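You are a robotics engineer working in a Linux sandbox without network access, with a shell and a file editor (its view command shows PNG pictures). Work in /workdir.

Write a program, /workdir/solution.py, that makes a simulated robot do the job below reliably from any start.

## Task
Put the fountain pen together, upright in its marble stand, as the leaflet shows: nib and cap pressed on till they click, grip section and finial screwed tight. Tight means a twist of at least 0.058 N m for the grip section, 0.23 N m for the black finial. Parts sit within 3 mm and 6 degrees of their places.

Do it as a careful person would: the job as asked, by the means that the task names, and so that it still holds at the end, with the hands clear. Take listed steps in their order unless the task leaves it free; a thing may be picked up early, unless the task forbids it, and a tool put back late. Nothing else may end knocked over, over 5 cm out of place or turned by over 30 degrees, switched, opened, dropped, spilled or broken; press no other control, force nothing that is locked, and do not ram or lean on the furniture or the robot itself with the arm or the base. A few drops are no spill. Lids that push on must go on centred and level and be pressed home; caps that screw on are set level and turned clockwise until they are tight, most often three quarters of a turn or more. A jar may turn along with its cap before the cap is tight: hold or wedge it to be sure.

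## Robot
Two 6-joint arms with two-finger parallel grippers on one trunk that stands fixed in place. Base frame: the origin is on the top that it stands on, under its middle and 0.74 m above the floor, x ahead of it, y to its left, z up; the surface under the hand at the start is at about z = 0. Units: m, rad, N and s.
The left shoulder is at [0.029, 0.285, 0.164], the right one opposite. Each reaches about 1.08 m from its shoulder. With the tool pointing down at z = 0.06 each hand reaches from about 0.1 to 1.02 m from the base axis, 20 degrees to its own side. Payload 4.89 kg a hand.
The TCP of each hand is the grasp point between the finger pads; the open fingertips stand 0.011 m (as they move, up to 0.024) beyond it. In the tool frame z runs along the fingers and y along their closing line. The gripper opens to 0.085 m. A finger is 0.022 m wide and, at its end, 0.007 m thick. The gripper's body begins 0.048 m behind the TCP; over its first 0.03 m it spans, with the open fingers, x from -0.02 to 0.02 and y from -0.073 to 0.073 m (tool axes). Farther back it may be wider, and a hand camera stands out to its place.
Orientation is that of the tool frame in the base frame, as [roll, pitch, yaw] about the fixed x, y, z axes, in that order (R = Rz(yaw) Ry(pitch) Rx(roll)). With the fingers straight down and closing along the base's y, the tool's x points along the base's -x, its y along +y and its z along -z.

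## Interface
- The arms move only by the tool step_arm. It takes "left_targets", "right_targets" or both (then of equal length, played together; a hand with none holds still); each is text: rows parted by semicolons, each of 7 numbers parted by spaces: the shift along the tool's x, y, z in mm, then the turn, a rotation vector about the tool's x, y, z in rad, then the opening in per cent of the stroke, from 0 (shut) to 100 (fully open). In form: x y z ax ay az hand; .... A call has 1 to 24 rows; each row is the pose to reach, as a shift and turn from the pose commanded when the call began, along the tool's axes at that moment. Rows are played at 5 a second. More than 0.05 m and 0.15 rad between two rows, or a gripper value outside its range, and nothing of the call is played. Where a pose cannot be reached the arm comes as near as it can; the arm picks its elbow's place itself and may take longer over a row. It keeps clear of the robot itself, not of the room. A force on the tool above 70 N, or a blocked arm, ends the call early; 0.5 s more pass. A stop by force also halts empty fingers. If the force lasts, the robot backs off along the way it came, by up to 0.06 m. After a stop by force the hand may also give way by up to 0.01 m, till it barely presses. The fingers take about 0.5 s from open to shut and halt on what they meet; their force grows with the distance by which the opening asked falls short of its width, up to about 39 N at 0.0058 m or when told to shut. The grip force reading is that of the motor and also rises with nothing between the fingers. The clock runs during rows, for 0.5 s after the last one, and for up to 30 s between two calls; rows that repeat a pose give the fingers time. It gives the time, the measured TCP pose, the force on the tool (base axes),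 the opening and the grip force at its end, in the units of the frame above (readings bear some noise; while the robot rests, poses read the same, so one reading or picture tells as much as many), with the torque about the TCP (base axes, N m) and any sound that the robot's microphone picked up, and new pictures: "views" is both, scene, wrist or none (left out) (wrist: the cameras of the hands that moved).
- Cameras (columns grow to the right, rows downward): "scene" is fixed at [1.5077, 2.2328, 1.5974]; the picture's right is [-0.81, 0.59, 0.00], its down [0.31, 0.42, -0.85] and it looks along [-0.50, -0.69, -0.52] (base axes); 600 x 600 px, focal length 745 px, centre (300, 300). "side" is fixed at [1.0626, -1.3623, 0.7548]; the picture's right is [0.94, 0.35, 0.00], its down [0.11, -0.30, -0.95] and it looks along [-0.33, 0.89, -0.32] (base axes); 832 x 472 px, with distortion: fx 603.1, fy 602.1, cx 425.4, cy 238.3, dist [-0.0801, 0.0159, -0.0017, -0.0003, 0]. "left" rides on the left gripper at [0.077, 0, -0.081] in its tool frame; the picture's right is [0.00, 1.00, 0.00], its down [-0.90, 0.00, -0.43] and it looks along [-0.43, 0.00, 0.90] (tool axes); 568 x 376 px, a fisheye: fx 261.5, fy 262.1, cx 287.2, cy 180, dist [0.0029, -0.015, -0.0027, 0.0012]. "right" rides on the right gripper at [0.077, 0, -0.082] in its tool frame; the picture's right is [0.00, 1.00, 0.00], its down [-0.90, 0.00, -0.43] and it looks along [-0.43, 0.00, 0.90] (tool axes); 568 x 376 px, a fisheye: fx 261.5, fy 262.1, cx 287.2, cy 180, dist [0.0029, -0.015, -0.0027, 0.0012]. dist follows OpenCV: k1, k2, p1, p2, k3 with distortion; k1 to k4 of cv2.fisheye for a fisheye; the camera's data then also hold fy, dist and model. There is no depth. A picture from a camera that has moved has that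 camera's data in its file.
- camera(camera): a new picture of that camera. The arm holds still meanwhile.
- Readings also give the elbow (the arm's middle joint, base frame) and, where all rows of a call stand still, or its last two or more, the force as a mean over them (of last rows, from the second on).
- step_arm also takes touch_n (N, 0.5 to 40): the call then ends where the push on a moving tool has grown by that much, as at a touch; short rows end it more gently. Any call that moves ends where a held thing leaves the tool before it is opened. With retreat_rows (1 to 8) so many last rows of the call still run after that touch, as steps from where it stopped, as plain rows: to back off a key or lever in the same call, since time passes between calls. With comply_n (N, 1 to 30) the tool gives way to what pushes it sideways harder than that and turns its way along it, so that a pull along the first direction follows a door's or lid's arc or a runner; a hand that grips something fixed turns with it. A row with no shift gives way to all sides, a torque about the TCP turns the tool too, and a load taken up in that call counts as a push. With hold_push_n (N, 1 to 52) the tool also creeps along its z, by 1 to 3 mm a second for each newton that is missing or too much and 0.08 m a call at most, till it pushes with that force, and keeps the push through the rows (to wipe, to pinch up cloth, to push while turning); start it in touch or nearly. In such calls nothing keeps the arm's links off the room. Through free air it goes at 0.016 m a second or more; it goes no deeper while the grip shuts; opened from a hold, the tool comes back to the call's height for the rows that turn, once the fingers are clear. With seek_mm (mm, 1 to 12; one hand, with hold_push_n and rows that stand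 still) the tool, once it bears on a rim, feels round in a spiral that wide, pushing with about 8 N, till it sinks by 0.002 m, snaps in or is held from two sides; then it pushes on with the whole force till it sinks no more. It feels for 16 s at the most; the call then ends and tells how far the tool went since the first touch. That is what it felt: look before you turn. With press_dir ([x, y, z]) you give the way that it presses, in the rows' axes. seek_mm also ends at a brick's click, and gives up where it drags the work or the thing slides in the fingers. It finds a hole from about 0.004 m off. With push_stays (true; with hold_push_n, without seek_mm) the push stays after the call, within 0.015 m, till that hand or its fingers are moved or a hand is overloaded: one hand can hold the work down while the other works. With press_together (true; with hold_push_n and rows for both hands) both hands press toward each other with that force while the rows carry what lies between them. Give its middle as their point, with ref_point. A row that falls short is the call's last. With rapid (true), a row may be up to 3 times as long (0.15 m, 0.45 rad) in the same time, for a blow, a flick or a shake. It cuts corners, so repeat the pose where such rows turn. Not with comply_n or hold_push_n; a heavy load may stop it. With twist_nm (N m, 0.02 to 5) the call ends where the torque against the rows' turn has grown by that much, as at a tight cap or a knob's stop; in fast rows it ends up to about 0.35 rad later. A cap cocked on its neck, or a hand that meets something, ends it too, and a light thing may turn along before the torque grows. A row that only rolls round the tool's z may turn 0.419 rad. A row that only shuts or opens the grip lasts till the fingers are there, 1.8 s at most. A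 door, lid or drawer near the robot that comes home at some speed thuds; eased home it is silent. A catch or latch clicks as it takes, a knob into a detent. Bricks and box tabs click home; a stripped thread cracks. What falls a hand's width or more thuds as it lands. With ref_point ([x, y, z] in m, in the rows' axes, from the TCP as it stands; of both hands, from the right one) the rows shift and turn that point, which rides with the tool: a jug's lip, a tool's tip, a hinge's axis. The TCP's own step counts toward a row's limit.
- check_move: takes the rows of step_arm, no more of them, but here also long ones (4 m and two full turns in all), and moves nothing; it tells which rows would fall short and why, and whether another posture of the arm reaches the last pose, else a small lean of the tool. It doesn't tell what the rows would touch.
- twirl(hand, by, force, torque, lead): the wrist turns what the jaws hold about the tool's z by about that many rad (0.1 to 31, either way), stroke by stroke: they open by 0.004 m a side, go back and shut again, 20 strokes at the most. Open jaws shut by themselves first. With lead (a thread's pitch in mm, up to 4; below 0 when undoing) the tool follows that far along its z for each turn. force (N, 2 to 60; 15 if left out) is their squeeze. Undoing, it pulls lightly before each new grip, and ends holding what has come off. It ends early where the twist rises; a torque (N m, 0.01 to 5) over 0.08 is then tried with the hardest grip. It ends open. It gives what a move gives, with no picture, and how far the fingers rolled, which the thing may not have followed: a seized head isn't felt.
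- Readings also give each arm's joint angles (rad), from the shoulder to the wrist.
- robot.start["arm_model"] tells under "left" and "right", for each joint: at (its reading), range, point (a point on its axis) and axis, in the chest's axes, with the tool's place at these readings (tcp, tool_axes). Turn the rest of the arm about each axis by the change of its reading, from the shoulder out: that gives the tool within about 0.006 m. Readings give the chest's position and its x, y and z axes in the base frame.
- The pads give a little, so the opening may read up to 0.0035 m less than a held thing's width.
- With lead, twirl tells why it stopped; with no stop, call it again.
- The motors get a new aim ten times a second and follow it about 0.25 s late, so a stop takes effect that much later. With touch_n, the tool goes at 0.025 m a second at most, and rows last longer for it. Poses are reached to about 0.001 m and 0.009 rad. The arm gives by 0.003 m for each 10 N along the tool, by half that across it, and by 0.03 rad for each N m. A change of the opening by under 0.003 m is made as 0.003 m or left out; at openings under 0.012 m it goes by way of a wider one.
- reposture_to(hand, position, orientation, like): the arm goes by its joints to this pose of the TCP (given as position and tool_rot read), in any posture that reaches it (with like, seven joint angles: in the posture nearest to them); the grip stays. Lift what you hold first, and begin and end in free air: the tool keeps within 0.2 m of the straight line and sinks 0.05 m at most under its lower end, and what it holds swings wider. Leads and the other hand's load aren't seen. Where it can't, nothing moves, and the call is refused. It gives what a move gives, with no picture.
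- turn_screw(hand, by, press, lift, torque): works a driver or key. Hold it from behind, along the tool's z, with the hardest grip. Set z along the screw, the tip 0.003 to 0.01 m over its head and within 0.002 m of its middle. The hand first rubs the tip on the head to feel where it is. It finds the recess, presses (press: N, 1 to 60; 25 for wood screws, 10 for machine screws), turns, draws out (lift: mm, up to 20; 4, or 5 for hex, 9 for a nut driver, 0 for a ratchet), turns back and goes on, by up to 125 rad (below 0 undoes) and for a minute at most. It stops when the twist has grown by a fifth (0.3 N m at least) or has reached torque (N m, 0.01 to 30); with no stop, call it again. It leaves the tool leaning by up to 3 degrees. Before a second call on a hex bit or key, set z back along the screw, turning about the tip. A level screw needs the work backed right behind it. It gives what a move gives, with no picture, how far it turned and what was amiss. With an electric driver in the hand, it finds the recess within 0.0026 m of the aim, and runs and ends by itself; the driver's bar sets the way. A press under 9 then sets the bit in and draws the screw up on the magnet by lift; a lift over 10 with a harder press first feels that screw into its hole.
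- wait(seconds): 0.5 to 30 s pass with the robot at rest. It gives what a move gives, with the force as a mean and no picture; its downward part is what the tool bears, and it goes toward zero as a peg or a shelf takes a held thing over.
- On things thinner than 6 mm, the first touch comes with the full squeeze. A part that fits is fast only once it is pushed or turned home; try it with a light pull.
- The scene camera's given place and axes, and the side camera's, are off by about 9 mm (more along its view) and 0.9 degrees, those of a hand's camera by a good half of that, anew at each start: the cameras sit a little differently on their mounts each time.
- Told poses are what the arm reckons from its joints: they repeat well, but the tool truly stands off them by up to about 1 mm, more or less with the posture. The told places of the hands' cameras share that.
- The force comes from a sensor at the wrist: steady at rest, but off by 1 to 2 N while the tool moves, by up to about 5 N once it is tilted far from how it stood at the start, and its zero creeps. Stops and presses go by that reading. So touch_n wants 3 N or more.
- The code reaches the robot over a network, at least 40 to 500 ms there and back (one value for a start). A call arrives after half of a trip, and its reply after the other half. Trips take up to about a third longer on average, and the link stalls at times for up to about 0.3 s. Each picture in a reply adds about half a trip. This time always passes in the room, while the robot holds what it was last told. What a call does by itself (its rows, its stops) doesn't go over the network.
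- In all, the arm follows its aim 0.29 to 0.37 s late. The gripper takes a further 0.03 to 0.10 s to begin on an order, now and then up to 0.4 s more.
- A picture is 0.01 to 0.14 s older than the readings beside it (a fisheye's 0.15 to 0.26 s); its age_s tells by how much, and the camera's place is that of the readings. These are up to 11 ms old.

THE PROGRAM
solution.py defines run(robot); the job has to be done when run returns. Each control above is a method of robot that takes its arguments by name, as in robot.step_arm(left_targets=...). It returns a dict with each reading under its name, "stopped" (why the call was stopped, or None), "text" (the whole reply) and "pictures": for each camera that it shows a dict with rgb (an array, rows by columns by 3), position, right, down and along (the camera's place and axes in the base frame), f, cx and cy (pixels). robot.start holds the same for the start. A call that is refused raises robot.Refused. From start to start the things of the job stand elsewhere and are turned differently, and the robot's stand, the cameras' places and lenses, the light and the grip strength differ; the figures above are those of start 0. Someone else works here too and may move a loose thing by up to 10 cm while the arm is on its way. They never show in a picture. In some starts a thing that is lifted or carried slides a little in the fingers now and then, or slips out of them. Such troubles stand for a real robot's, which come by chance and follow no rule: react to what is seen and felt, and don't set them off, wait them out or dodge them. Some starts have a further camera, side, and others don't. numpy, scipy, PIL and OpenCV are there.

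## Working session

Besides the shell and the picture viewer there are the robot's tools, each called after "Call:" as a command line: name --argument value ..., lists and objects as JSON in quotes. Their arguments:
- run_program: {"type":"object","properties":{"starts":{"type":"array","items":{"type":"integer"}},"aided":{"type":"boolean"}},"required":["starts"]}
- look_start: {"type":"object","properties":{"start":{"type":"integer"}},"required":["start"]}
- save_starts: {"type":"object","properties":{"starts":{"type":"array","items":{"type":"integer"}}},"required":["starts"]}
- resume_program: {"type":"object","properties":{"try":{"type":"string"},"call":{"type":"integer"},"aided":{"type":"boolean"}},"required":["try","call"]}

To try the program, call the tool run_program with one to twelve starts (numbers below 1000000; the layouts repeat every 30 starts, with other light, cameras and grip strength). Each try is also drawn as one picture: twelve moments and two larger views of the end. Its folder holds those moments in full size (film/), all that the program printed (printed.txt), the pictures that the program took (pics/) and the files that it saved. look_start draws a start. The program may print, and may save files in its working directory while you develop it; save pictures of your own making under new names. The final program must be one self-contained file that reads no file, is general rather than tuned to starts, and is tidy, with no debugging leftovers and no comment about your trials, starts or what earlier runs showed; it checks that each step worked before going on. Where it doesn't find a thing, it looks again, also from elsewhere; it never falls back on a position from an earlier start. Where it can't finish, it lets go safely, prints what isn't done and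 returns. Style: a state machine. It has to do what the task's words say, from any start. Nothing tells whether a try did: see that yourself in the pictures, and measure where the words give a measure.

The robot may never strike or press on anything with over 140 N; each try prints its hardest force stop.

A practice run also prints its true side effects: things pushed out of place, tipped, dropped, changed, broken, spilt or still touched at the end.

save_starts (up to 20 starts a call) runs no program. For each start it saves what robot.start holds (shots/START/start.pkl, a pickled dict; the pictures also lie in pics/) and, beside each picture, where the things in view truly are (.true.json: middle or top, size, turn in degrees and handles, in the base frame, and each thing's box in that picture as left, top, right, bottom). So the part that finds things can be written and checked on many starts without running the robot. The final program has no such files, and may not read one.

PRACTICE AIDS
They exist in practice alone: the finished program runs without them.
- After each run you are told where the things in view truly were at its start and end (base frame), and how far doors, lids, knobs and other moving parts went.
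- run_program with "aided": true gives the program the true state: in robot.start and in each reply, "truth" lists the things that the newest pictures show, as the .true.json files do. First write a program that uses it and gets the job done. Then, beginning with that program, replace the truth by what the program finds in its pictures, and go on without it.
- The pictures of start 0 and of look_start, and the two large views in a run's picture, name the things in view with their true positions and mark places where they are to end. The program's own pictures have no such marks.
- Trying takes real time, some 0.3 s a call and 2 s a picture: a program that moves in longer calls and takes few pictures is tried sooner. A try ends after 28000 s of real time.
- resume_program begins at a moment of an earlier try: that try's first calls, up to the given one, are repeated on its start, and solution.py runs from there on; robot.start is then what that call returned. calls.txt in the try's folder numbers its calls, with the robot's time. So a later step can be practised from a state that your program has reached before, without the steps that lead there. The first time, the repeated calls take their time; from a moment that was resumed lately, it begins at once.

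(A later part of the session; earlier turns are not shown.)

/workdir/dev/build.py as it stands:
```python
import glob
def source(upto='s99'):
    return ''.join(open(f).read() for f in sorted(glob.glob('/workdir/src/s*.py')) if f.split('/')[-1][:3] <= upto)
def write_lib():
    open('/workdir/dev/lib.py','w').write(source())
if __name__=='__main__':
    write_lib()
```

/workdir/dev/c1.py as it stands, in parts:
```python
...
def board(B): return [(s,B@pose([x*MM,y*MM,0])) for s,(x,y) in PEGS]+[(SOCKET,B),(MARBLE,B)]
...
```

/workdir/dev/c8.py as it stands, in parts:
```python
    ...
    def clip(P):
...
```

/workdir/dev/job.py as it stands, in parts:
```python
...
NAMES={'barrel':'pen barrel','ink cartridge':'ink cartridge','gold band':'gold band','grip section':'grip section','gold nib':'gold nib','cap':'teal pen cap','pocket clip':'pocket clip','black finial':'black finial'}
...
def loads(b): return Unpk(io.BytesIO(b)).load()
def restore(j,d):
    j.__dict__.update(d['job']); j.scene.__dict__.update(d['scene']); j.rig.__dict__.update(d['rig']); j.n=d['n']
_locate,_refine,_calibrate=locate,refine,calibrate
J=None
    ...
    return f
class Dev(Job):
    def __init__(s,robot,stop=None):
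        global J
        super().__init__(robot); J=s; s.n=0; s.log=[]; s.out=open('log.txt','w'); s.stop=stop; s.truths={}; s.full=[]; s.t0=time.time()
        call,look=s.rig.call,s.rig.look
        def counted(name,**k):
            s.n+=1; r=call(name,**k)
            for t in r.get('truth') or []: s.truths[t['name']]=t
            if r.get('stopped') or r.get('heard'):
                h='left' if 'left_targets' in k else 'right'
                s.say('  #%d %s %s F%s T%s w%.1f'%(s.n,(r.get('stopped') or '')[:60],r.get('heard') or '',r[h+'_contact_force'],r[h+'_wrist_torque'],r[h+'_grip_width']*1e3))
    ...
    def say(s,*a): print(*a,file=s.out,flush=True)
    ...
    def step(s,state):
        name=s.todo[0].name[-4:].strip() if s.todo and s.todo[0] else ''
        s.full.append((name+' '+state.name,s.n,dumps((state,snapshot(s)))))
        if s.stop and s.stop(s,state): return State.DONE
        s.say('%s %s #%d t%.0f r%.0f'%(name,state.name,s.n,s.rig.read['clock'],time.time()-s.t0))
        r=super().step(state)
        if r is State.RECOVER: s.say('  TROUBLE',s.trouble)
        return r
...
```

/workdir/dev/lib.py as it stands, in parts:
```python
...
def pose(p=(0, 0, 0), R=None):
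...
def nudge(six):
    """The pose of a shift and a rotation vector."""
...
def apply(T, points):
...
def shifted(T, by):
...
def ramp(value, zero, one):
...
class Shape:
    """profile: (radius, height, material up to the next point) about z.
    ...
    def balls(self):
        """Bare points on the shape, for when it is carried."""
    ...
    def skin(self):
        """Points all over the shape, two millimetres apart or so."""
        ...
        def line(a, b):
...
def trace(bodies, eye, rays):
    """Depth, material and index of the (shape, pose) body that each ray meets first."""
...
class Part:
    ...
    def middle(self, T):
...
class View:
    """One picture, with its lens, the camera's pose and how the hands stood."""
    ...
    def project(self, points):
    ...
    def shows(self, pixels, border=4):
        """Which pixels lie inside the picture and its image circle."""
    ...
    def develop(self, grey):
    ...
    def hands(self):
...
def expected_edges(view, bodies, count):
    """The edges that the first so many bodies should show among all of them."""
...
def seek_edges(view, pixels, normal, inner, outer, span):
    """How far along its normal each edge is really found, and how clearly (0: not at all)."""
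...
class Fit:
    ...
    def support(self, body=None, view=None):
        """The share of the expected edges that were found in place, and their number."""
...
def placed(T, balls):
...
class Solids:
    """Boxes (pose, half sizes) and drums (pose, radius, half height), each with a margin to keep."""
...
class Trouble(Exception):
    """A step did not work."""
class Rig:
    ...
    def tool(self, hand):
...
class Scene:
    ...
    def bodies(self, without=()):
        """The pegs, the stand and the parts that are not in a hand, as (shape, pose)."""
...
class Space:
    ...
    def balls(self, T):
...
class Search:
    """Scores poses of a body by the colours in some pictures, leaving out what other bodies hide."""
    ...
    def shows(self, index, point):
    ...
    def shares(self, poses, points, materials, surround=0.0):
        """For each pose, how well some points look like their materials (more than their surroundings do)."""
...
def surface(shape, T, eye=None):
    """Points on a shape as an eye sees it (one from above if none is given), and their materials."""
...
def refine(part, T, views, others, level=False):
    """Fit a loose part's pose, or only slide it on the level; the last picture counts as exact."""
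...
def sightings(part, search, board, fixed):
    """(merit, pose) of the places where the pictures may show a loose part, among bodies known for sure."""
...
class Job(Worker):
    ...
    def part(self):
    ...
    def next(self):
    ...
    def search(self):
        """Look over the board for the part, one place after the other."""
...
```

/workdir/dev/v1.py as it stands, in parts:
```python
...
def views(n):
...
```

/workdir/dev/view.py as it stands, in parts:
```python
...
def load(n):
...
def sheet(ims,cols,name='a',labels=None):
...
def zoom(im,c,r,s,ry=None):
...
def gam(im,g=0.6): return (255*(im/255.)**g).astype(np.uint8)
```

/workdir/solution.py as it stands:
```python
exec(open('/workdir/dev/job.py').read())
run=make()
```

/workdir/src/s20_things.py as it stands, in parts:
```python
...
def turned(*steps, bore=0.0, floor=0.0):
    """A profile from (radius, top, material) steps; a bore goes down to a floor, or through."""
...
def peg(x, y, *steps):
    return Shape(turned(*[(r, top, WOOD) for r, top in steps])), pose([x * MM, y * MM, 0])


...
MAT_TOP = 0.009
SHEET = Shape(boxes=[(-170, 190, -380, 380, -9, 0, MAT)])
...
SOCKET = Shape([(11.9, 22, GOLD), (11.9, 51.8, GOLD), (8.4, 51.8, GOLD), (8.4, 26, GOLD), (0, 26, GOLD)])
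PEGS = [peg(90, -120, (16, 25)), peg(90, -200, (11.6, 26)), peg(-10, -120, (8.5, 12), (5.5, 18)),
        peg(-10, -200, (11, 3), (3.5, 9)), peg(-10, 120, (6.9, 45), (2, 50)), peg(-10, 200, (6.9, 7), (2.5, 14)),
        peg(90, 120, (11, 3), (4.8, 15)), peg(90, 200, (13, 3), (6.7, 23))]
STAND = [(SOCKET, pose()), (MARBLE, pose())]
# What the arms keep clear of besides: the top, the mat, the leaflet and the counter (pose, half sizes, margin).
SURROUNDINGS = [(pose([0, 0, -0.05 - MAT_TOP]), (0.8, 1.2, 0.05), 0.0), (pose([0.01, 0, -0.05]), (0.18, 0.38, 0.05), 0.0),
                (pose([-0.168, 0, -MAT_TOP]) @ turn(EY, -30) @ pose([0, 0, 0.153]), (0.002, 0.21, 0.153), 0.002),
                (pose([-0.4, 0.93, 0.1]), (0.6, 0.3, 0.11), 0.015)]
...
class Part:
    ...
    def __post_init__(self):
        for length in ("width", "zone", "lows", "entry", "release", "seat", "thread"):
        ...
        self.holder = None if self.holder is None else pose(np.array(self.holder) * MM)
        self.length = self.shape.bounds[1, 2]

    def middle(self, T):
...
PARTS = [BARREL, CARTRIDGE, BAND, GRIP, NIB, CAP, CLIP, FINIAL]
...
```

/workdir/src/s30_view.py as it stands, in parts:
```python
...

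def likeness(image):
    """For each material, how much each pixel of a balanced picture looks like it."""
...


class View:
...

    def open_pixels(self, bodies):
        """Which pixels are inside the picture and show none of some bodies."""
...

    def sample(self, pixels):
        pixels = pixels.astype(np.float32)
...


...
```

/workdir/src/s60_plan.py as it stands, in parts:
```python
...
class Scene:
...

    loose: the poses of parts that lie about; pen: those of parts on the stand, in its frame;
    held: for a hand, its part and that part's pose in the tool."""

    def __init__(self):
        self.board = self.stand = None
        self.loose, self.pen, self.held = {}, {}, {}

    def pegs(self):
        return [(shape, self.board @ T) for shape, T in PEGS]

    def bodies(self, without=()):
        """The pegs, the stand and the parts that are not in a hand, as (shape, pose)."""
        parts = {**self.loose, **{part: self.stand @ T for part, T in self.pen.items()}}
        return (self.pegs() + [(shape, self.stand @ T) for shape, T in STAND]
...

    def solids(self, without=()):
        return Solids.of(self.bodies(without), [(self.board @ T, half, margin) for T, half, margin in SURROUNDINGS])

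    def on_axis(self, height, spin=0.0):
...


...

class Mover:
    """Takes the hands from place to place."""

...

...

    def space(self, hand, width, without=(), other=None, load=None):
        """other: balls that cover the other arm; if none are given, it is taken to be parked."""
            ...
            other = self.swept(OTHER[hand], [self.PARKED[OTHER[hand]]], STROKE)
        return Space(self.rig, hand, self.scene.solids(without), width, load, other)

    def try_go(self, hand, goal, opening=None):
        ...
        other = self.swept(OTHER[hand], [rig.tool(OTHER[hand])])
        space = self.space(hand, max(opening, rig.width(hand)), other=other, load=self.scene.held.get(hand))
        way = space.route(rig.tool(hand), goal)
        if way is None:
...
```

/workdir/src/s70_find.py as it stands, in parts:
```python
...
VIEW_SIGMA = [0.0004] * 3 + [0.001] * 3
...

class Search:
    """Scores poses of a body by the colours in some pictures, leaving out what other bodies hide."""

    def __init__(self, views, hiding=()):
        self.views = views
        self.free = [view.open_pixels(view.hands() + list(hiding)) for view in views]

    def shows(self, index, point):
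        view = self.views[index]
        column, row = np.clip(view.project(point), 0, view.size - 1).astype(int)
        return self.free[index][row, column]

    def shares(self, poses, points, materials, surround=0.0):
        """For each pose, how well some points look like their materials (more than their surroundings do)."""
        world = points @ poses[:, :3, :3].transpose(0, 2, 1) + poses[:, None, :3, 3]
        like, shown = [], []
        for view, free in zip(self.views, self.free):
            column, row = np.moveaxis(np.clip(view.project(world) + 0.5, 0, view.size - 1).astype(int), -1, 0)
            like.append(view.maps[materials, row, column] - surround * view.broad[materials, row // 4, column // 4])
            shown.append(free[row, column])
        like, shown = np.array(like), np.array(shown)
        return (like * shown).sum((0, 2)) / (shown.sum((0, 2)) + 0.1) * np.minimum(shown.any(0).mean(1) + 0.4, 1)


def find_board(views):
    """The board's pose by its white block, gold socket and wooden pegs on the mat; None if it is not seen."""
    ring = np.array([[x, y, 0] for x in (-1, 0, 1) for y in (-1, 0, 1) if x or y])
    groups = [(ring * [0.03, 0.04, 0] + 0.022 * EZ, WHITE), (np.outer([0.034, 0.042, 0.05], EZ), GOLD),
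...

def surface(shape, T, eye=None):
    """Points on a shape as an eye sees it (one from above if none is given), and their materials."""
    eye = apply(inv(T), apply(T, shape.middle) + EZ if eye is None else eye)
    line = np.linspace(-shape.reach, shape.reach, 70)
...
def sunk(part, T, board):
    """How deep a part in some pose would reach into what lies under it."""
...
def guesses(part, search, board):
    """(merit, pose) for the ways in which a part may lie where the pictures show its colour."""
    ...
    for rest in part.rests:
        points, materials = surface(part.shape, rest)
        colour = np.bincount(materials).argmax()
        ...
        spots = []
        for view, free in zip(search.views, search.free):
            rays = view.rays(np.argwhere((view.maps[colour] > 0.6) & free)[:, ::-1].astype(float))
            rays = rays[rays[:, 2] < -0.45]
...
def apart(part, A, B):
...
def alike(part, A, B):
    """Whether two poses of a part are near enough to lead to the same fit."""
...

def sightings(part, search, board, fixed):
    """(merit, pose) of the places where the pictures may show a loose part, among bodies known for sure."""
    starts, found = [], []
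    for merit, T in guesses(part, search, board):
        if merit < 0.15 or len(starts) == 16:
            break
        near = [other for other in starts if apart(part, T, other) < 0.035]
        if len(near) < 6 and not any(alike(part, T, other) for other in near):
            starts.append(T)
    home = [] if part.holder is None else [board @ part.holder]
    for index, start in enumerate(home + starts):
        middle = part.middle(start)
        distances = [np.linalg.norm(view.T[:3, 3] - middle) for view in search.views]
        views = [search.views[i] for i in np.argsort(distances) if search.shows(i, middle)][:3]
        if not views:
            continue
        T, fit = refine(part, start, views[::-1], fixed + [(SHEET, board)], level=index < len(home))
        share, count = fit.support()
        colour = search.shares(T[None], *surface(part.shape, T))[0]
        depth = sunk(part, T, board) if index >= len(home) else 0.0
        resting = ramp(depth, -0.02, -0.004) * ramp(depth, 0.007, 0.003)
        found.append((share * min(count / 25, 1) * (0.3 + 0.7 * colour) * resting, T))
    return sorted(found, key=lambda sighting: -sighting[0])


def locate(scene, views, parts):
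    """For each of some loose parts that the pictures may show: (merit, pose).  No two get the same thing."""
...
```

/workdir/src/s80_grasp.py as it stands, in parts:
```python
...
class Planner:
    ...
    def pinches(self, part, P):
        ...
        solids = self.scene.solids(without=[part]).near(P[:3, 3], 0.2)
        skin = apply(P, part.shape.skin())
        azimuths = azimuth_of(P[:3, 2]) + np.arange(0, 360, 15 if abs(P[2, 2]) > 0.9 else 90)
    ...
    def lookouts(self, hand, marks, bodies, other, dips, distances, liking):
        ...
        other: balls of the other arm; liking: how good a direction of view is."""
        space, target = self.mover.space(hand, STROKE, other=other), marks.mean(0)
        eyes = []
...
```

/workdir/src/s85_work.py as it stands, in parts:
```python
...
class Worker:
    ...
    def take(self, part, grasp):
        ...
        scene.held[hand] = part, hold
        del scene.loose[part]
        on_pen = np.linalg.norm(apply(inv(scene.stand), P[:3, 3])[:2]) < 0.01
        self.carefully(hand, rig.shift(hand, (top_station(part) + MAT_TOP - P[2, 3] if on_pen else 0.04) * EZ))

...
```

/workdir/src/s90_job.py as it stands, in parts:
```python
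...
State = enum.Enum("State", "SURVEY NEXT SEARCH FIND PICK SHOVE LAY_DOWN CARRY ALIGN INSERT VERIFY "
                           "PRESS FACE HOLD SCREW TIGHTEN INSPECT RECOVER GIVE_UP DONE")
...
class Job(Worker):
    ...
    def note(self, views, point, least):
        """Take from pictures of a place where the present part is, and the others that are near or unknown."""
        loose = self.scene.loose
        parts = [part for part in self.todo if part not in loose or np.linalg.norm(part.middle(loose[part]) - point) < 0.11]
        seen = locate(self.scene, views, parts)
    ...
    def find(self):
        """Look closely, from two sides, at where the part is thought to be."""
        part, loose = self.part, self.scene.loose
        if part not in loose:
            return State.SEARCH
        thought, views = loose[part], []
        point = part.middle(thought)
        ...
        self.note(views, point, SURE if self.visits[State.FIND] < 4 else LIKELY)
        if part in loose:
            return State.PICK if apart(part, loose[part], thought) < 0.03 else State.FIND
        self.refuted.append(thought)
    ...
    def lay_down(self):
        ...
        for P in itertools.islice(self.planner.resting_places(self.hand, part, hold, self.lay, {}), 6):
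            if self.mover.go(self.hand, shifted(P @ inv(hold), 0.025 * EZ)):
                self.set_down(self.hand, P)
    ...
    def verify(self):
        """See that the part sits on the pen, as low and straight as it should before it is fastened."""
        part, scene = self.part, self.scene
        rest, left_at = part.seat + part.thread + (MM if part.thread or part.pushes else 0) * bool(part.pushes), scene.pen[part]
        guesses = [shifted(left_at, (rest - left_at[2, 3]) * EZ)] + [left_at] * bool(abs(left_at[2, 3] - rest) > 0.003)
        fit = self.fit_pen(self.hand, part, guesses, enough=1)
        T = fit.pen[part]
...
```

View /workdir/runs/025_start0/film.png

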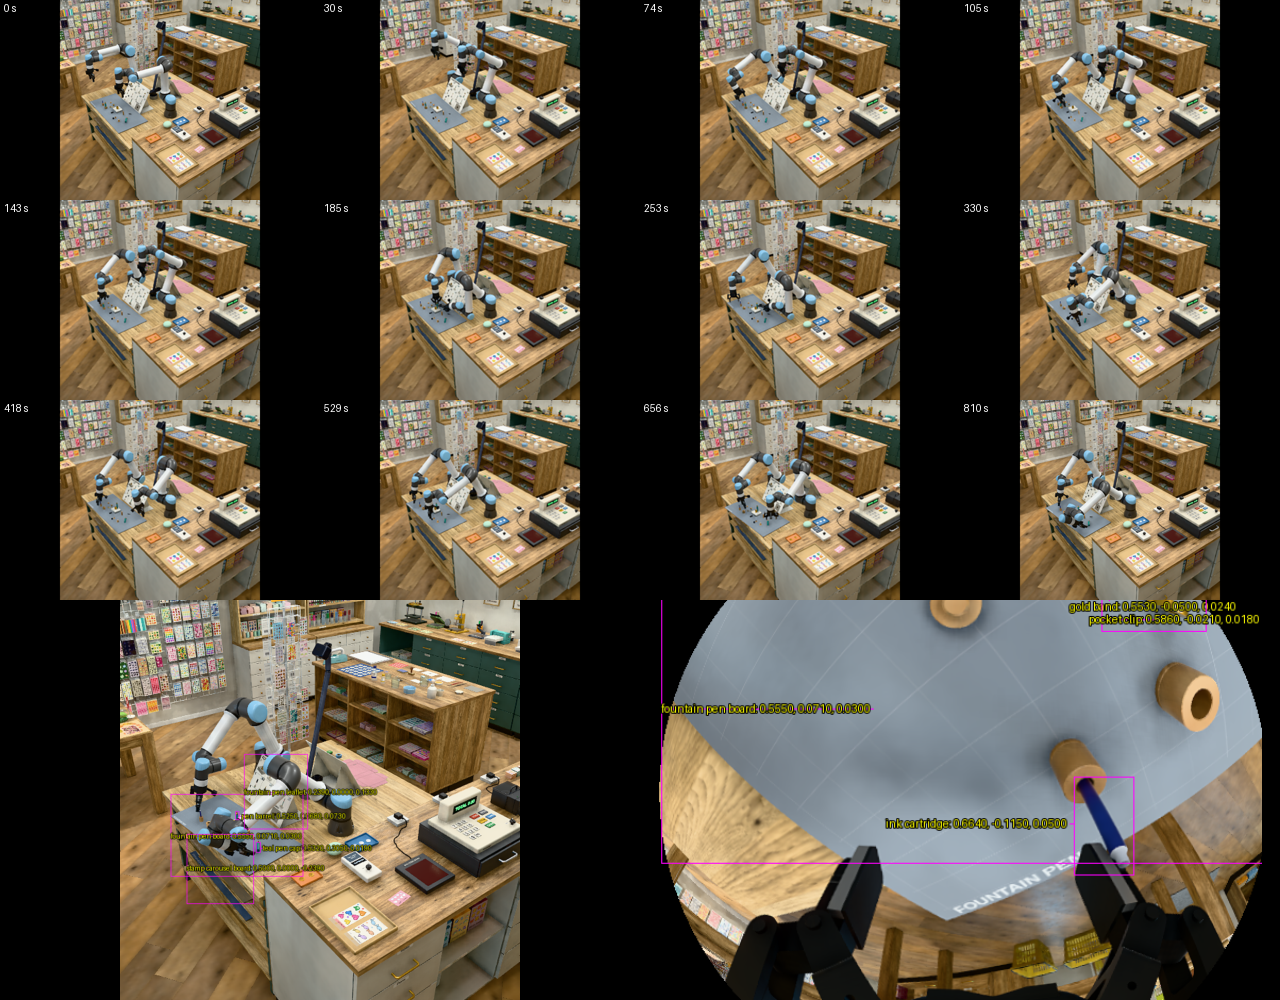

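```bash
cd /workdir/dev; cat > tl.py <<'EOF'
import pickle,sys,glob
V=pickle.load(open(glob.glob(f'/workdir/runs/{sys.argv[1]}*/views.pkl')[0],'rb')); last={}
for d in V:
    ch=[]
    for t in d['truth'] or []:
        if len(sys.argv)>2 and not any(w in t['name'] for w in sys.argv[2:]): continue
        k=(t['centre'],t['yaw'],t['tilt']); o=last.get(t['name'])
        if o is None or max(abs(a-b) for a,b in zip(o[0],k[0]))>0.0015 or abs(o[1]-k[1])>2: ch.append('%s %s y%s t%s'%(t['name'][-6:],*k)); last[t['name']]=k
    if ch: print(d['n'],d['tag'],d['hand'][0],'|'.join(ch))
EOF
python tl.py 025 board stand barrel | cut -c1-200; sed -n 20,40p ../runs/025_start0/calls.txt | tr '\n' ';'
```

```text
2  SURVEY l barrel [0.595, -0.12, 0.053] y90.0 t0| stand [0.505, 0.0, 0.035] y90.0 t0| board [0.515, 0.0, 0.03] y90.0 t0
9  SURVEY l  board [0.5, 0.0, -0.239] y90.0 t0
38 rrel FIND r barrel [0.637, -0.162, 0.053] y87.0 t6| stand [0.542, -0.043, 0.035] y91.0 t0| board [0.552, -0.042, 0.03] y91.0 t0
41 rrel SEARCH r barrel [0.635, -0.16, 0.053] y96.0 t0
45 rrel FIND r barrel [0.622, -0.12, 0.053] y92.0 t6| stand [0.529, -0.006, 0.035] y92.0 t0| board [0.539, -0.006, 0.03] y92.0 t0
47 rrel SEARCH r  stand [0.525, -0.004, 0.035] y92.0 t0| board [0.535, -0.004, 0.03] y92.0 t0
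49 rrel FIND r barrel [0.62, -0.121, 0.053] y90.0 t1
63 rrel ALIGN l barrel [0.505, -0.001, 0.12] y90.0 t1
67 rrel ALIGN l barrel [0.505, -0.004, 0.107] y90.0 t0
75 rrel VERIFY l barrel [0.504, -0.004, 0.073] y90.0 t0
166 idge FIND r barrel [0.516, 0.001, 0.073] y92.0 t0| board [0.546, 0.002, 0.03] y94.0 t0| stand [0.536, 0.001, 0.035] y94.0 t0
176 idge FIND r barrel [0.512, 0.0, 0.073] y92.0 t0| board [0.543, 0.0, 0.03] y93.0 t0| stand [0.533, 0.0, 0.035] y93.0 t0
242 idge FIND r barrel [0.526, 0.044, 0.073] y96.0 t0| stand [0.547, 0.046, 0.035] y97.0 t0| board [0.557, 0.047, 0.03] y97.0 t0
244 idge FIND r barrel [0.529, 0.053, 0.073] y96.0 t0| stand [0.55, 0.055, 0.035] y98.0 t0| board [0.56, 0.056, 0.03] y98.0 t0
312 idge FIND r barrel [0.525, 0.068, 0.073] y97.0 t0| board [0.555, 0.071, 0.03] y98.0 t0| stand [0.545, 0.07, 0.035] y98.0 t0
20 40.9 s camera;21 44.7 s step_arm;22 44.8 s camera;23 67.0 s step_arm;24 68.6 s step_arm;25 68.6 s camera;26 73.9 s step_arm;27 76.8 s step_arm;28 76.9 s camera;29 85.0 s step_arm;30 85.0 s camera;31 90.9 s step_arm;32 91.0 s camera;33 96.7 s step_arm;34 96.8 s camera;35 101.5 s step_arm;36 101.6 s camera;37 105.4 s step_arm;38 105.4 s camera;39 112.9 s step_arm;40 117.3 s step_arm;
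```

```bash
cd /workdir/dev; cat > ld.py <<'EOF'
"""offline loader for Job runs"""
exec(open('/workdir/dev/job.py').read())
from view import sheet,zoom,gam
from PIL import Image
def unpack(d):
    v=View.__new__(View); v.__dict__.update(d); v.tools=dict(v.tools); v.rgb=v.rgb.astype(np.float32); v.develop(v.grey); return v
def raw(run): return pickle.load(open(glob.glob(f'/workdir/runs/{run}*/views.pkl')[0],'rb'))
def views(run,*ns): return [unpack(d) for d in raw(run) if d['n'] in ns]
st0=pickle.load(open('/workdir/shots/0/start.pkl','rb'))
class R0: start=st0
def job_at(v):
    j=Job(R0); restore(j,loads(v.snap))
    for h in HANDS:
        T=v.tools[h]; j.rig.read[h+'_position']=T[:3,3]-j.rig.offset[h]; j.rig.read[h+'_tool_rot']=Rotation.from_matrix(T[:3,:3]).as_euler('xyz'); j.rig.read[h+'_grip_width']=v.widths[h]
    return j
def draw(v,fitted,rest=(),c=None,r=None,s=2,span=2,g=0.8,ry=None,cam=None):
    kept=v.T; v.T=v.T if cam is None else cam
    if c is None: c=v.size/2; r=c[0]; ry=c[1]
    elif len(c)==3: c=v.project(np.array(c))
    ry=ry or r; im=gam(zoom(v.rgb.astype(np.uint8),c,r,s,ry),g)
    if len(fitted):
      o,loc,pix,n,i,ou=expected_edges(v,list(fitted)+list(rest),len(fitted))
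      if len(o):
        f,cl=seek_edges(v,pix,n,i,ou,span)
        for p,q,k in zip(pix,pix+f[:,None]*n,cl):
            P=(p-c+[r,ry])*s; Q=(q-c+[r,ry])*s
            cv2.circle(im,tuple((P*16).astype(int)),10,(255,0,0) if k>0 else (255,0,255),-1,cv2.LINE_AA,4)
            if k>0: cv2.line(im,tuple((P*16).astype(int)),tuple((Q*16).astype(int)),(0,255,0),1,cv2.LINE_AA,4)
    v.T=kept; return im
def tru(v,part): return next((t for t in v.truth or [] if t['name']==NAMES[part.name]),None)
EOF
cat > a1.py <<'EOF'
exec(open('ld.py').read())
V=views('025',25,28,78,81); ims=[]
for v in V:
    j=job_at(v); B=j.scene.board
    ims.append(draw(v,[(p.shape,B@p.holder) for p in PARTS[:2]],j.scene.bodies(PARTS[:2])+[(SHEET,B)]+v.hands(),s=1)); print(v.grey,(inv(B)@v.tools[v.hand])[:3,3])
sheet(ims,2)
V=V[:2]; j=job_at(V[0]); sc=j.scene; fixed=sc.bodies(PARTS[:3]); S=Search(V,[b for b in fixed if b[0] is not MARBLE])
for p in PARTS[:2]:
    t=time.time(); print([(round(m,2),(inv(sc.board)@T)[:3,3].round(3)) for m,T in sightings(p,S,sc.board,fixed)[:3]],time.time()-t)
    T,f=refine(p,sc.board@p.holder,V,fixed+[(SHEET,sc.board)],True); print(f.support(),S.shares(T[None],*surface(p.shape,T)),[S.shows(i,p.middle(T)) for i in (0,1)])
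EOF
python a1.py
```

```text
[165.3283 182.7778 198.4869] [ 0.0908 -0.1107  0.1067]
[151.4824 167.2222 181.7352] [ 0.1071 -0.1573  0.0952]
[147.4856 162.9778 177.8364] [ 0.0964 -0.2107  0.1079]
[(np.float64(0.05), array([ 0.089, -0.127,  0.009])), (np.float64(0.04), array([ 0.092, -0.129,  0.008])), (np.float64(0.01), array([ 0.102, -0.123,  0.008]))] 0.2135460376739502
(np.float64(0.7560465621085797), np.float64(145.1609399248473)) [0.4359] [np.False_, np.False_]
[(np.float64(0.41), array([ 0.046, -0.257,  0.004])), (np.float64(0.32), array([ 0.032, -0.276,  0.004])), (np.float64(0.31), array([ 0.039, -0.267,  0.004]))] 0.14851045608520508
(np.float64(0.8559010708928697), np.float64(47.074558899107835)) [0.] [np.False_, np.True_]
```

View /workdir/tmp/a.png

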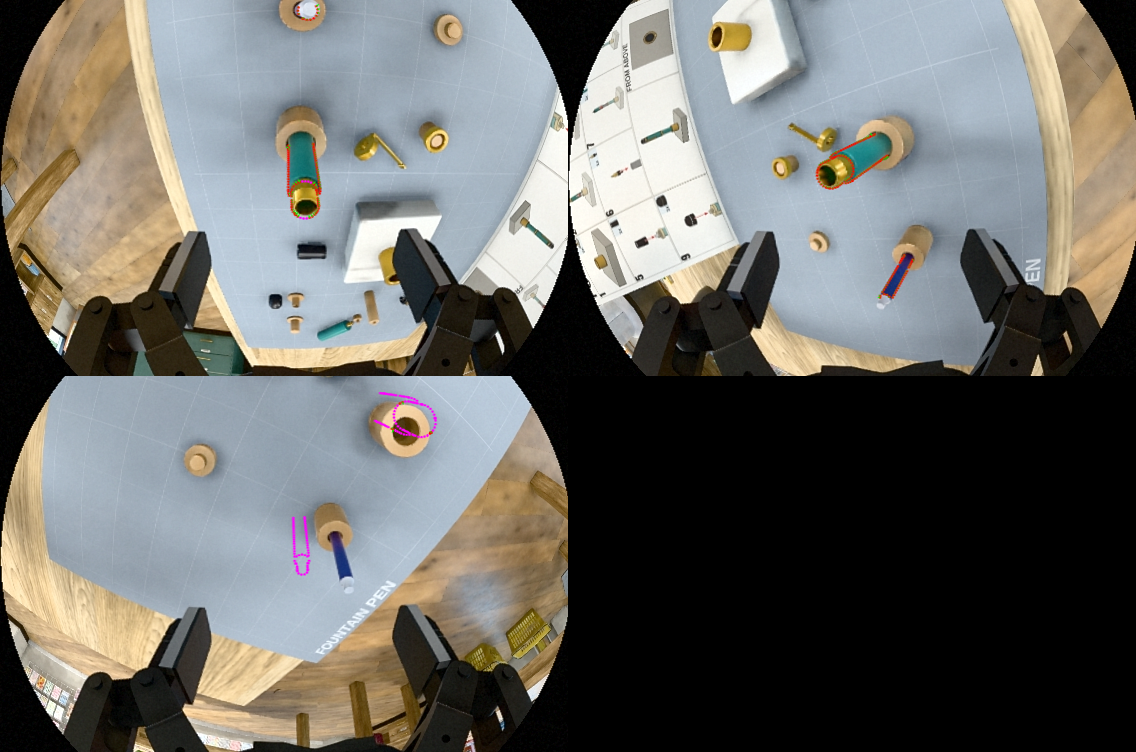

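```bash
cd /workdir; python - <<'EOF'
def sub(p,old,new,n=1):
    s=open(p).read(); assert s.count(old)>=1,(p,old); open(p,'w').write(s.replace(old,new))
def between(p,a,b,new):
    s=open(p).read(); i=s.index(a); j=s.index(b,i); open(p,'w').write(s[:i]+new+s[j:])
between('src/s30_view.py','    def open_pixels(','    def sample(','''    def clear_depth(self, bodies):
        """For each pixel, how far the view is clear of some bodies; not at all, outside the picture."""
        coarse = np.dstack(np.meshgrid(np.arange(1.5, self.size[0], 4), np.arange(1.5, self.size[1], 4)))
        depth = trace(bodies, self.T[:3, 3], self.rays(coarse).reshape(-1, 3))[0].reshape(coarse.shape[:2])
        depth = np.where(self.shows(coarse), np.minimum(depth, FAR), 0)
        return cv2.erode(cv2.resize(depth, tuple(self.size), interpolation=cv2.INTER_NEAREST), np.ones((3, 3)))

''')
sub('src/s30_view.py','def likeness(image):','FAR = 9.0\n\n\ndef likeness(image):')
between('src/s70_find.py','class Search:','def find_board','''class Search:
    """Scores poses of a body by the colours in some pictures, leaving out what other bodies hide."""

    def __init__(self, views, hiding=()):
        self.views = views
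        self.depths = [view.clear_depth(view.hands() + list(hiding)) for view in views]

    def pixels(self, index, points, alone=False):
        """Rows and columns of some points in a picture, and which show there (alone: with no other body behind)."""
        view = self.views[index]
        column, row = np.moveaxis(np.clip(view.project(points) + 0.5, 0, view.size - 1).astype(int), -1, 0)
        needed = FAR if alone else np.linalg.norm(points - view.T[:3, 3], axis=-1)
        return row, column, self.depths[index][row, column] >= needed

    def shares(self, poses, points, materials, surround=0.0):
        """For each pose, how well some points look like their materials (more than their surroundings do)."""
        world = points @ poses[:, :3, :3].transpose(0, 2, 1) + poses[:, None, :3, 3]
        like, shown = [], []
        for index, view in enumerate(self.views):
            row, column, shows = self.pixels(index, world, alone=surround > 0)
            like.append(view.maps[materials, row, column] - surround * view.broad[materials, row // 4, column // 4])
            shown.append(shows)
        like, shown = np.array(like), np.array(shown)
        return (like * shown).sum((0, 2)) / (shown.sum((0, 2)) + 0.1) * np.minimum(shown.any(0).mean(1) + 0.4, 1)


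''')
sub('src/s70_find.py','''        for view, free in zip(search.views, search.free):
            rays = view.rays(np.argwhere((view.maps[colour] > 0.6) & free)''','''        for view, depth in zip(search.views, search.depths):
            rays = view.rays(np.argwhere((view.maps[colour] > 0.6) & (depth >= FAR))''')
sub('src/s70_find.py','''        middle = part.middle(start)
        distances = [np.linalg.norm(view.T[:3, 3] - middle) for view in search.views]
        views = [search.views[i] for i in np.argsort(distances) if search.shows(i, middle)][:3]''','''        points = apply(start, surface(part.shape, start)[0])
        distances = [np.linalg.norm(view.T[:3, 3] - part.middle(start)) for view in search.views]
        views = [search.views[i] for i in np.argsort(distances) if search.pixels(i, points)[2].mean() > 0.4][:3]''')
sub('src/s70_find.py','''def surface(shape, T, eye=None):
    """Points on a shape as an eye sees it (one from above if none is given), and their materials."""
    eye = apply(inv(T), apply(T, shape.middle) + EZ if eye is None else eye)''','''def surface(shape, T):
    """Points on a shape as it shows from above, or from aslant if it stands, and their materials."""
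    eye = apply(inv(T), apply(T, shape.middle) + EZ + EX * (abs(T[2, 2]) > 0.9) * shape.reach * 20)''')
EOF
cd dev; cat > a1.py <<'EOF'
exec(open('ld.py').read())
for V in (views('025',25,28),[unpack(d) for d in raw('025')[:10]]):
  j=job_at(views('025',25)[0]); sc=j.scene; P=PARTS[:3] if len(V)==2 else PARTS; fixed=sc.bodies(P); S=Search(V,[b for b in fixed if b[0] is not MARBLE])
  for p in PARTS[:3]:
    t=time.time(); print([('%.2f'%m,(inv(sc.board)@T)[:3,3].round(3)) for m,T in sightings(p,S,sc.board,fixed)[:3]],time.time()-t)
    T,f=refine(p,sc.board@p.holder,V,fixed+[(SHEET,sc.board)],True); print(f.support(),S.shares(T[None],*surface(p.shape,T)))
EOF
python a1.py
```

```text
[('0.55', array([ 0.09 , -0.12 ,  0.004])), ('0.05', array([ 0.089, -0.127,  0.009])), ('0.04', array([ 0.092, -0.129,  0.008]))] 0.29045939445495605
(np.float64(0.7560465621085797), np.float64(145.1609399248473)) [0.6094]
[('0.48', array([ 0.089, -0.2  ,  0.004])), ('0.41', array([ 0.046, -0.257,  0.004])), ('0.32', array([ 0.032, -0.276,  0.004]))] 0.2128288745880127
(np.float64(0.8559010708928697), np.float64(47.074558899107835)) [0.3837]
[('0.43', array([-0.016, -0.12 ,  0.01 ])), ('0.33', array([-0.01 , -0.12 ,  0.012])), ('0.27', array([-0.011, -0.12 ,  0.01 ]))] 0.6363046169281006
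(np.float64(0.530129147842925), np.float64(47.18149415802032)) [0.4645]
[('0.55', array([ 0.09 , -0.12 ,  0.004])), ('0.49', array([ 0.09 , -0.12 ,  0.001])), ('0.33', array([0.042, 0.267, 0.009]))] 1.4514014720916748
(np.float64(0.8167382776596961), np.float64(294.8425182351503)) [0.4945]
[('0.51', array([ 0.09 , -0.2  ,  0.004])), ('0.05', array([ 0.109, -0.231,  0.005])), ('0.04', array([ 0.105, -0.23 ,  0.004]))] 0.2431774139404297
(np.float64(0.783388931699581), np.float64(176.26250963240574)) [0.4749]
[('0.37', array([ 0.04 , -0.106,  0.009])), ('0.37', array([ 0.044, -0.111,  0.01 ])), ('0.29', array([ 0.045, -0.11 ,  0.01 ]))] 1.041783332824707
(np.float64(0.4693544203539067), np.float64(114.05312414599932)) [0.412]
```

```bash
cd /workdir; python - <<'EOF'
exec(open('dev/ed.py').read()) if False else None
open('dev/ed.py','w').write('''def sub(p,old,new):
    p='/workdir/src/'+p if '/' not in p else p
    s=open(p).read(); assert s.count(old)==1,(p,s.count(old),old); open(p,'w').write(s.replace(old,new))
def between(p,a,b,new):
    p='/workdir/src/'+p if '/' not in p else p
    s=open(p).read(); i=s.index(a); j=s.index(b,i) if b else len(s); open(p,'w').write(s[:i]+new+s[j:])
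''')
exec(open('dev/ed.py').read())
sub('s70_find.py','''def surface(shape, T):
    """Points on a shape as it shows from above, or from aslant if it stands, and their materials."""
    eye = apply(inv(T), apply(T, shape.middle) + EZ + EX * (abs(T[2, 2]) > 0.9) * shape.reach * 20)
    line = np.linspace(-shape.reach, shape.reach, 70)''','''def surface(shape, T, eye):
    """Points on a shape as an eye sees it, and their materials."""
    eye = apply(inv(T), eye)
    line = np.linspace(-shape.reach, shape.reach, 60)''')
sub('s70_find.py','points, materials = surface(part.shape, rest)','points, materials = surface(part.shape, rest, EZ)')
between('s70_find.py','def sightings(','def locate(','''def sightings(part, search, board, fixed):
    """(merit, pose) of the places where the pictures may show a loose part, among bodies known for sure."""
    starts, found, solids = [], [], Solids.of(fixed)
    for merit, T in guesses(part, search, board):
        if merit < 0.15 or len(starts) == 16:
            break
        near = [other for other in starts if apart(part, T, other) < 0.035]
        if len(near) < 6 and not any(alike(part, T, other) for other in near):
            starts.append(T)
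    home = [] if part.holder is None else [board @ part.holder]
    for index, start in enumerate(home + starts):
        views = search.best_views(part, start)
        if not views:
            continue
        T, fit = refine(part, start, [search.views[i] for i in views[::-1]], fixed + [(SHEET, board)], level=index < len(home))
        share, count = fit.support()
        colour = np.mean([search.colour(i, part, T) for i in views])
        depth, room = sunk(part, T, board), solids.room(placed(T, part.shape.balls()))
        likely = 1.3 if index < len(home) else ramp(depth, -0.02, -0.004) * ramp(depth, 0.007, 0.003) * ramp(room, -0.005, -0.002)
        found.append((share * min(count / 25, 1) * (0.3 + 0.7 * colour) * likely, T))
    return sorted(found, key=lambda sighting: -sighting[0])


''')
sub('s70_find.py','''    def shares(self, poses''','''    def best_views(self, part, T):
        """The indices of the three nearest pictures that show enough of a part."""
        points = apply(T, part.shape.balls()[:, :3])
        distances = [np.linalg.norm(view.T[:3, 3] - part.middle(T)) for view in self.views]
        return [index for index in np.argsort(distances) if self.pixels(index, points)[2].mean() > 0.4][:3]

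    def colour(self, index, part, T):
        """How well a picture has a part's colours where it should show it."""
        view = self.views[index]
        points, materials = surface(part.shape, T, view.T[:3, 3])
        row, column, shows = self.pixels(index, apply(T, points))
        return view.maps[materials, row, column][shows].sum() / (shows.sum() + 1)

    def shares(self, poses''')
sub('s70_find.py','row, column, shows = self.pixels(index, world, alone=surround > 0)','row, column, shows = self.pixels(index, world, alone=True)')
EOF
cd dev; cat > a1.py <<'EOF'
exec(open('ld.py').read())
ims=[]
for V in (views('025',25,28),[unpack(d) for d in raw('025')[:10]]):
  j=job_at(views('025',25)[0]); sc=j.scene; P=PARTS[:3] if len(V)==2 else PARTS; fixed=sc.bodies(P); S=Search(V,[b for b in fixed if b[0] is not MARBLE])
  for p in P:
    t=time.time(); R=sightings(p,S,sc.board,fixed); print(p.name,[('%.2f'%m,(inv(sc.board)@T)[:3,3].round(3)) for m,T in R[:3]],'%.1f'%(time.time()-t))
    if p.holder is not None:
      T=sc.board@p.holder; print('    ',[round(S.colour(i,p,T),2) for i in S.best_views(p,T)])
      for i in S.best_views(p,T)[:2]: ims.append(draw(V[i],[(p.shape,T)],fixed+[(SHEET,sc.board)],p.middle(T),18 if p is BAND else 54,6 if p is BAND else 2))
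sheet(ims,6)
EOF
python a1.py
```

```text
barrel [('0.81', array([ 0.09 , -0.12 ,  0.004])), ('0.35', array([ 0.09 , -0.12 ,  0.002])), ('0.12', array([ 0.088, -0.126, -0.   ]))] 0.5
     [np.float64(0.76), np.float64(0.75)]
ink cartridge [('0.15', array([ 0.089, -0.2  ,  0.004]))] 0.0
     [np.float64(0.31)]
gold band [('0.50', array([-0.01 , -0.12 ,  0.012])), ('0.42', array([-0.016, -0.118,  0.01 ])), ('0.17', array([-0.011, -0.118,  0.01 ]))] 0.6
     [np.float64(0.61), np.float64(0.55)]
barrel [('0.69', array([ 0.09 , -0.12 ,  0.004])), ('0.48', array([ 0.09 , -0.12 ,  0.001])), ('0.32', array([0.043, 0.268, 0.009]))] 1.4
     [np.float64(0.07), np.float64(0.79), np.float64(0.71)]
ink cartridge [('0.72', array([ 0.09 , -0.2  ,  0.004])), ('0.06', array([ 0.104, -0.238,  0.004]))] 0.2
     [np.float64(0.62), np.float64(0.53), np.float64(0.55)]
gold band [('0.39', array([ 0.044, -0.111,  0.01 ])), ('0.38', array([ 0.04 , -0.106,  0.009])), ('0.38', array([ 0.044, -0.11 ,  0.01 ]))] 1.0
     [np.float64(0.02), np.float64(0.52), np.float64(0.65)]
grip section [('0.76', array([0.09 , 0.01 , 0.007])), ('0.64', array([0.062, 0.012, 0.006])), ('0.32', array([0.089, 0.003, 0.01 ]))] 1.2
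gold nib [('0.74', array([-0.065,  0.14 ,  0.004])), ('0.62', array([-0.065,  0.14 ,  0.004])), ('0.52', array([-0.065,  0.141,  0.005]))] 2.1
cap [('0.73', array([0.043, 0.266, 0.009])), ('0.54', array([0.004, 0.215, 0.008])), ('0.41', array([0.046, 0.27 , 0.009]))] 1.2
pocket clip [('0.70', array([ 0.04 , -0.107,  0.009])), ('0.51', array([ 0.041, -0.107,  0.009])), ('0.31', array([ 0.002, -0.096,  0.009]))] 2.4
black finial [('0.86', array([ 0.117,  0.122, -0.   ])), ('0.59', array([0.108, 0.121, 0.009])), ('0.55', array([0.109, 0.127, 0.009]))] 1.1
```

View /workdir/tmp/a.png

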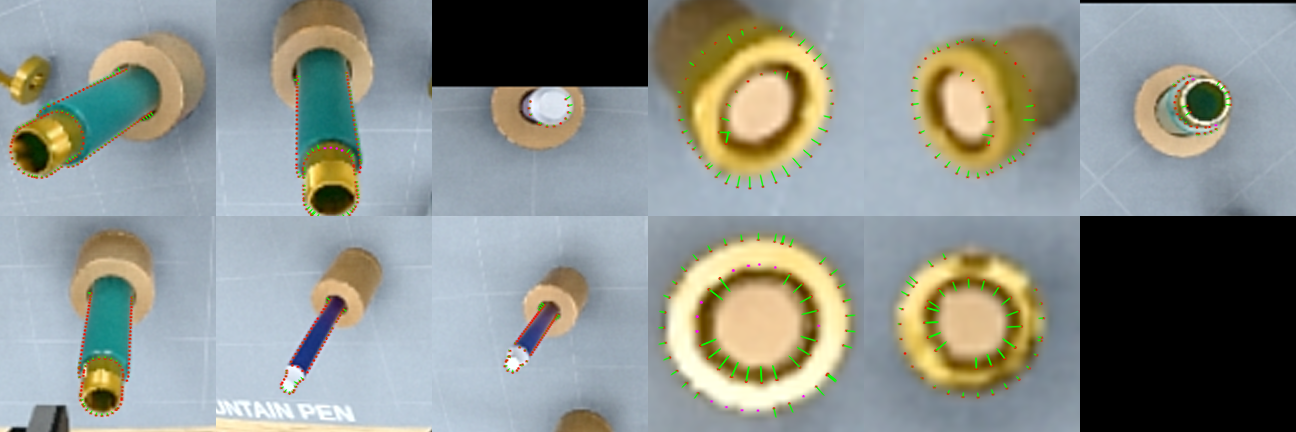

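```bash
cd /workdir; python - <<'EOF'
exec(open('dev/ed.py').read())
sub('s20_things.py','''    return Shape(turned(*[(r, top, WOOD) for r, top in steps])), pose([x * MM, y * MM, 0])''','''    return Shape(turned(*[(*step, WOOD)[:3] for step in steps])), pose([x * MM, y * MM, 0])''')
sub('s20_things.py','peg(-10, -120, (8.5, 12), (5.5, 18)),','peg(-10, -120, (8.5, 11.8), (8.4, 12, DIM), (5.5, 18, DIM)),')
sub('s20_things.py','''        self.length = self.shape.bounds[1, 2]
''','''        self.length, self.balls, self.skin = self.shape.bounds[1, 2], self.shape.balls(), self.shape.skin()
''')
import glob,re
for f in glob.glob('src/s[6789]*.py'):
    s=open(f).read(); s=s.replace('.shape.balls()','.balls').replace('.shape.skin()','.skin'); open(f,'w').write(s)
sub('s70_find.py','points = apply(T, part.balls[:, :3])\n        distances','points = apply(T, part.skin[::7])\n        distances')
sub('s70_find.py','colour = np.mean([search.colour(i, part, T) for i in views])','colour = np.mean(sorted(search.colour(i, part, T) for i in views)[-2:])')
# ghosts and blanket
sub('s60_plan.py','''    held: for a hand, its part and that part's pose in the tool."""''','''    held: for a hand, its part and that part's pose in the tool; untouched: the parts that may still
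    stand in their holders, even where the pictures leave that in doubt."""''')
sub('s60_plan.py','''        self.loose, self.pen, self.held = {}, {}, {}
''','''        self.loose, self.pen, self.held = {}, {}, {}
        self.untouched = {part for part in PARTS if part.holder is not None}

    def move_board(self, board):
        carried = board @ inv(self.board)
        self.board, self.stand = board, carried @ self.stand
        self.loose = {part: carried @ T for part, T in self.loose.items()}
''')
sub('s60_plan.py','''    def solids(self, without=()):
        return Solids.of(self.bodies(without), [(self.board @ T, half, margin) for T, half, margin in SURROUNDINGS])
''','''    def solids(self, without=(), blanket=0.0):
        """With a blanket, the mat counts as so much higher, for what may lie on it unseen."""
        doubtful = [(part.shape, self.board @ part.holder) for part in PARTS if part in self.untouched and part not in without]
        boxes = [(self.board @ T, half, margin) for T, half, margin in SURROUNDINGS + [(*MAT_BOX, blanket)]]
        return Solids.of(self.bodies(without) + doubtful, boxes)
''')
sub('s20_things.py','''# What the arms keep clear of besides: the top, the mat, the leaflet and the counter (pose, half sizes, margin).
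SURROUNDINGS = [(pose([0, 0, -0.05 - MAT_TOP]), (0.8, 1.2, 0.05), 0.0), (pose([0.01, 0, -0.05]), (0.18, 0.38, 0.05), 0.0),
''','''MAT_BOX = pose([0.01, 0, -0.05]), (0.18, 0.38, 0.05)
# What the arms keep clear of besides: the top, the leaflet and the counter (pose, half sizes, margin).
SURROUNDINGS = [(pose([0, 0, -0.05 - MAT_TOP]), (0.8, 1.2, 0.05), 0.0),
''')
sub('s60_plan.py','''    def space(self, hand, width, without=(), other=None, load=None):''','''    def space(self, hand, width, without=(), other=None, load=None, blanket=0.0):''')
sub('s60_plan.py','''self.scene.solids(without), width, load, other)''','''self.scene.solids(without, blanket), width, load, other)''')
sub('s60_plan.py','''other=other, load=self.scene.held.get(hand))
        way''','''other=other, load=self.scene.held.get(hand), blanket=BLANKET)
        way''')
sub('s60_plan.py','''class Mover:
''','''BLANKET = 0.018


class Mover:
''')
sub('s80_grasp.py','self.mover.space(hand, STROKE, other=other), marks.mean(0)','self.mover.space(hand, STROKE, other=other, blanket=BLANKET), marks.mean(0)')
sub('s85_work.py','''        del scene.loose[part]
''','''        del scene.loose[part]
        scene.untouched.discard(part)
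''')
sub('s70_find.py','''def surface(shape''','''def track_board(scene, views):
    """Follow the board where pictures show it a little elsewhere; gives False if they show that it is far off."""
    def model(x):
        carried = scene.board @ nudge([x[0], x[1], 0, 0, 0, x[2]]) @ inv(scene.board)
        bodies = [(shape, carried @ T) for shape, T in scene.bodies() + [(SHEET, scene.board)]]
        return [(view.T @ nudge(error), bodies[:len(PEGS)], bodies[len(PEGS):] + view.hands())
                for view, error in zip(views, x[3:].reshape(-1, 6))]

    fit = Fit(views, model, [0.004, 0.004, 0.01] + VIEW_SIGMA * len(views), spans=(10, 7, 5, 3, 2))
    share, count = fit.support()
    if share > 0.45 and count > 60 and np.linalg.norm(fit.x[:3] * [1, 1, 0.2]) > 0.002:
        scene.move_board(scene.board @ nudge([fit.x[0], fit.x[1], 0, 0, 0, fit.x[2]]))
    return share > 0.3 or len(fit.owner) < 120


def surface(shape''')
sub('s90_job.py','''        loose = self.scene.loose
        parts =''','''        if not track_board(self.scene, views):
            raise Trouble("the board is not where it was")
        loose = self.scene.loose
        parts =''')
sub('s90_job.py','''        part, loose = self.part, self.scene.loose
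        if part not in loose:
            return State.SEARCH
        thought, views = loose[part], []''','''        part, scene = self.part, self.scene
        if part not in scene.loose and part not in scene.untouched:
            return State.SEARCH
        thought, views = scene.loose[part] if part in scene.loose else scene.board @ part.holder, []''')
sub('s90_job.py','''        if part in loose:
            return State.PICK if apart(part, loose[part], thought)''','''        if part in scene.loose:
            return State.PICK if apart(part, scene.loose[part], thought)''')
sub('s90_job.py','''shifted(P @ inv(hold), 0.025 * EZ)''','''shifted(P @ inv(hold), 0.03 * EZ)''')
sub('/workdir/dev/job.py','''_locate,_refine,_calibrate=locate,refine,calibrate''','''_locate,_refine,_calibrate,_track=locate,refine,calibrate,track_board
def track_board(scene,views):
    b=scene.board; r=_track(scene,views)
    if J and (not r or b is not scene.board): J.say('  BOARD',r,((scene.board-b)[:2,3]*1e3).round(1))
    return r''')
sub('/workdir/dev/job.py','''        if s.stop and s.stop(s,state): return State.DONE''','''        if (s.stop and s.stop(s,state)) or s.visits[State.SEARCH]>s.maxsearch or s.visits[State.RECOVER]>s.maxrecover: s.say('STOP'); print('DEV STOP',s.full[-1][0]); return State.DONE''')
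sub('/workdir/dev/job.py','''class Dev(Job):
''','''class Dev(Job):
    maxsearch,maxrecover=8,4
''')
EOF
cd dev; sed -i 's/^sheet.*//' a1.py; python a1.py | cut -c1-150 | grep -v "^  "
```

```text
barrel [('0.81', array([ 0.09 , -0.12 ,  0.004])), ('0.35', array([ 0.09 , -0.12 ,  0.002])), ('0.12', array([ 0.088, -0.126, -0.   ]))] 0.5
ink cartridge [('0.70', array([ 0.089, -0.2  ,  0.004])), ('0.34', array([ 0.081, -0.211,  0.003])), ('0.32', array([ 0.041, -0.274,  0.004]))] 0.2
gold band [('0.48', array([-0.01 , -0.12 ,  0.012])), ('0.21', array([-0.011, -0.118,  0.01 ])), ('0.10', array([ 0.085, -0.071,  0.01 ]))] 0.6
barrel [('0.86', array([ 0.09 , -0.12 ,  0.004])), ('0.59', array([ 0.09 , -0.12 ,  0.001])), ('0.33', array([0.043, 0.268, 0.009]))] 1.6
ink cartridge [('0.74', array([ 0.09 , -0.2  ,  0.004])), ('0.07', array([ 0.104, -0.238,  0.004]))] 0.2
gold band [('0.56', array([-0.01 , -0.12 ,  0.012])), ('0.43', array([ 0.044, -0.111,  0.01 ])), ('0.42', array([ 0.04 , -0.106,  0.009]))] 0.9
grip section [('0.82', array([0.09 , 0.01 , 0.007])), ('0.67', array([0.062, 0.012, 0.006])), ('0.34', array([0.089, 0.003, 0.01 ]))] 1.3
gold nib [('0.76', array([-0.065,  0.14 ,  0.004])), ('0.63', array([-0.065,  0.14 ,  0.004])), ('0.54', array([-0.065,  0.141,  0.005]))] 2.2
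cap [('0.73', array([0.043, 0.266, 0.009])), ('0.54', array([0.004, 0.215, 0.008])), ('0.41', array([0.046, 0.27 , 0.009]))] 1.3
pocket clip [('0.73', array([ 0.04 , -0.107,  0.009])), ('0.54', array([ 0.041, -0.107,  0.009])), ('0.32', array([ 0.002, -0.096,  0.009]))] 2.5
black finial [('0.86', array([ 0.117,  0.122, -0.   ])), ('0.60', array([0.108, 0.121, 0.009])), ('0.56', array([0.109, 0.127, 0.009]))] 1.2
```

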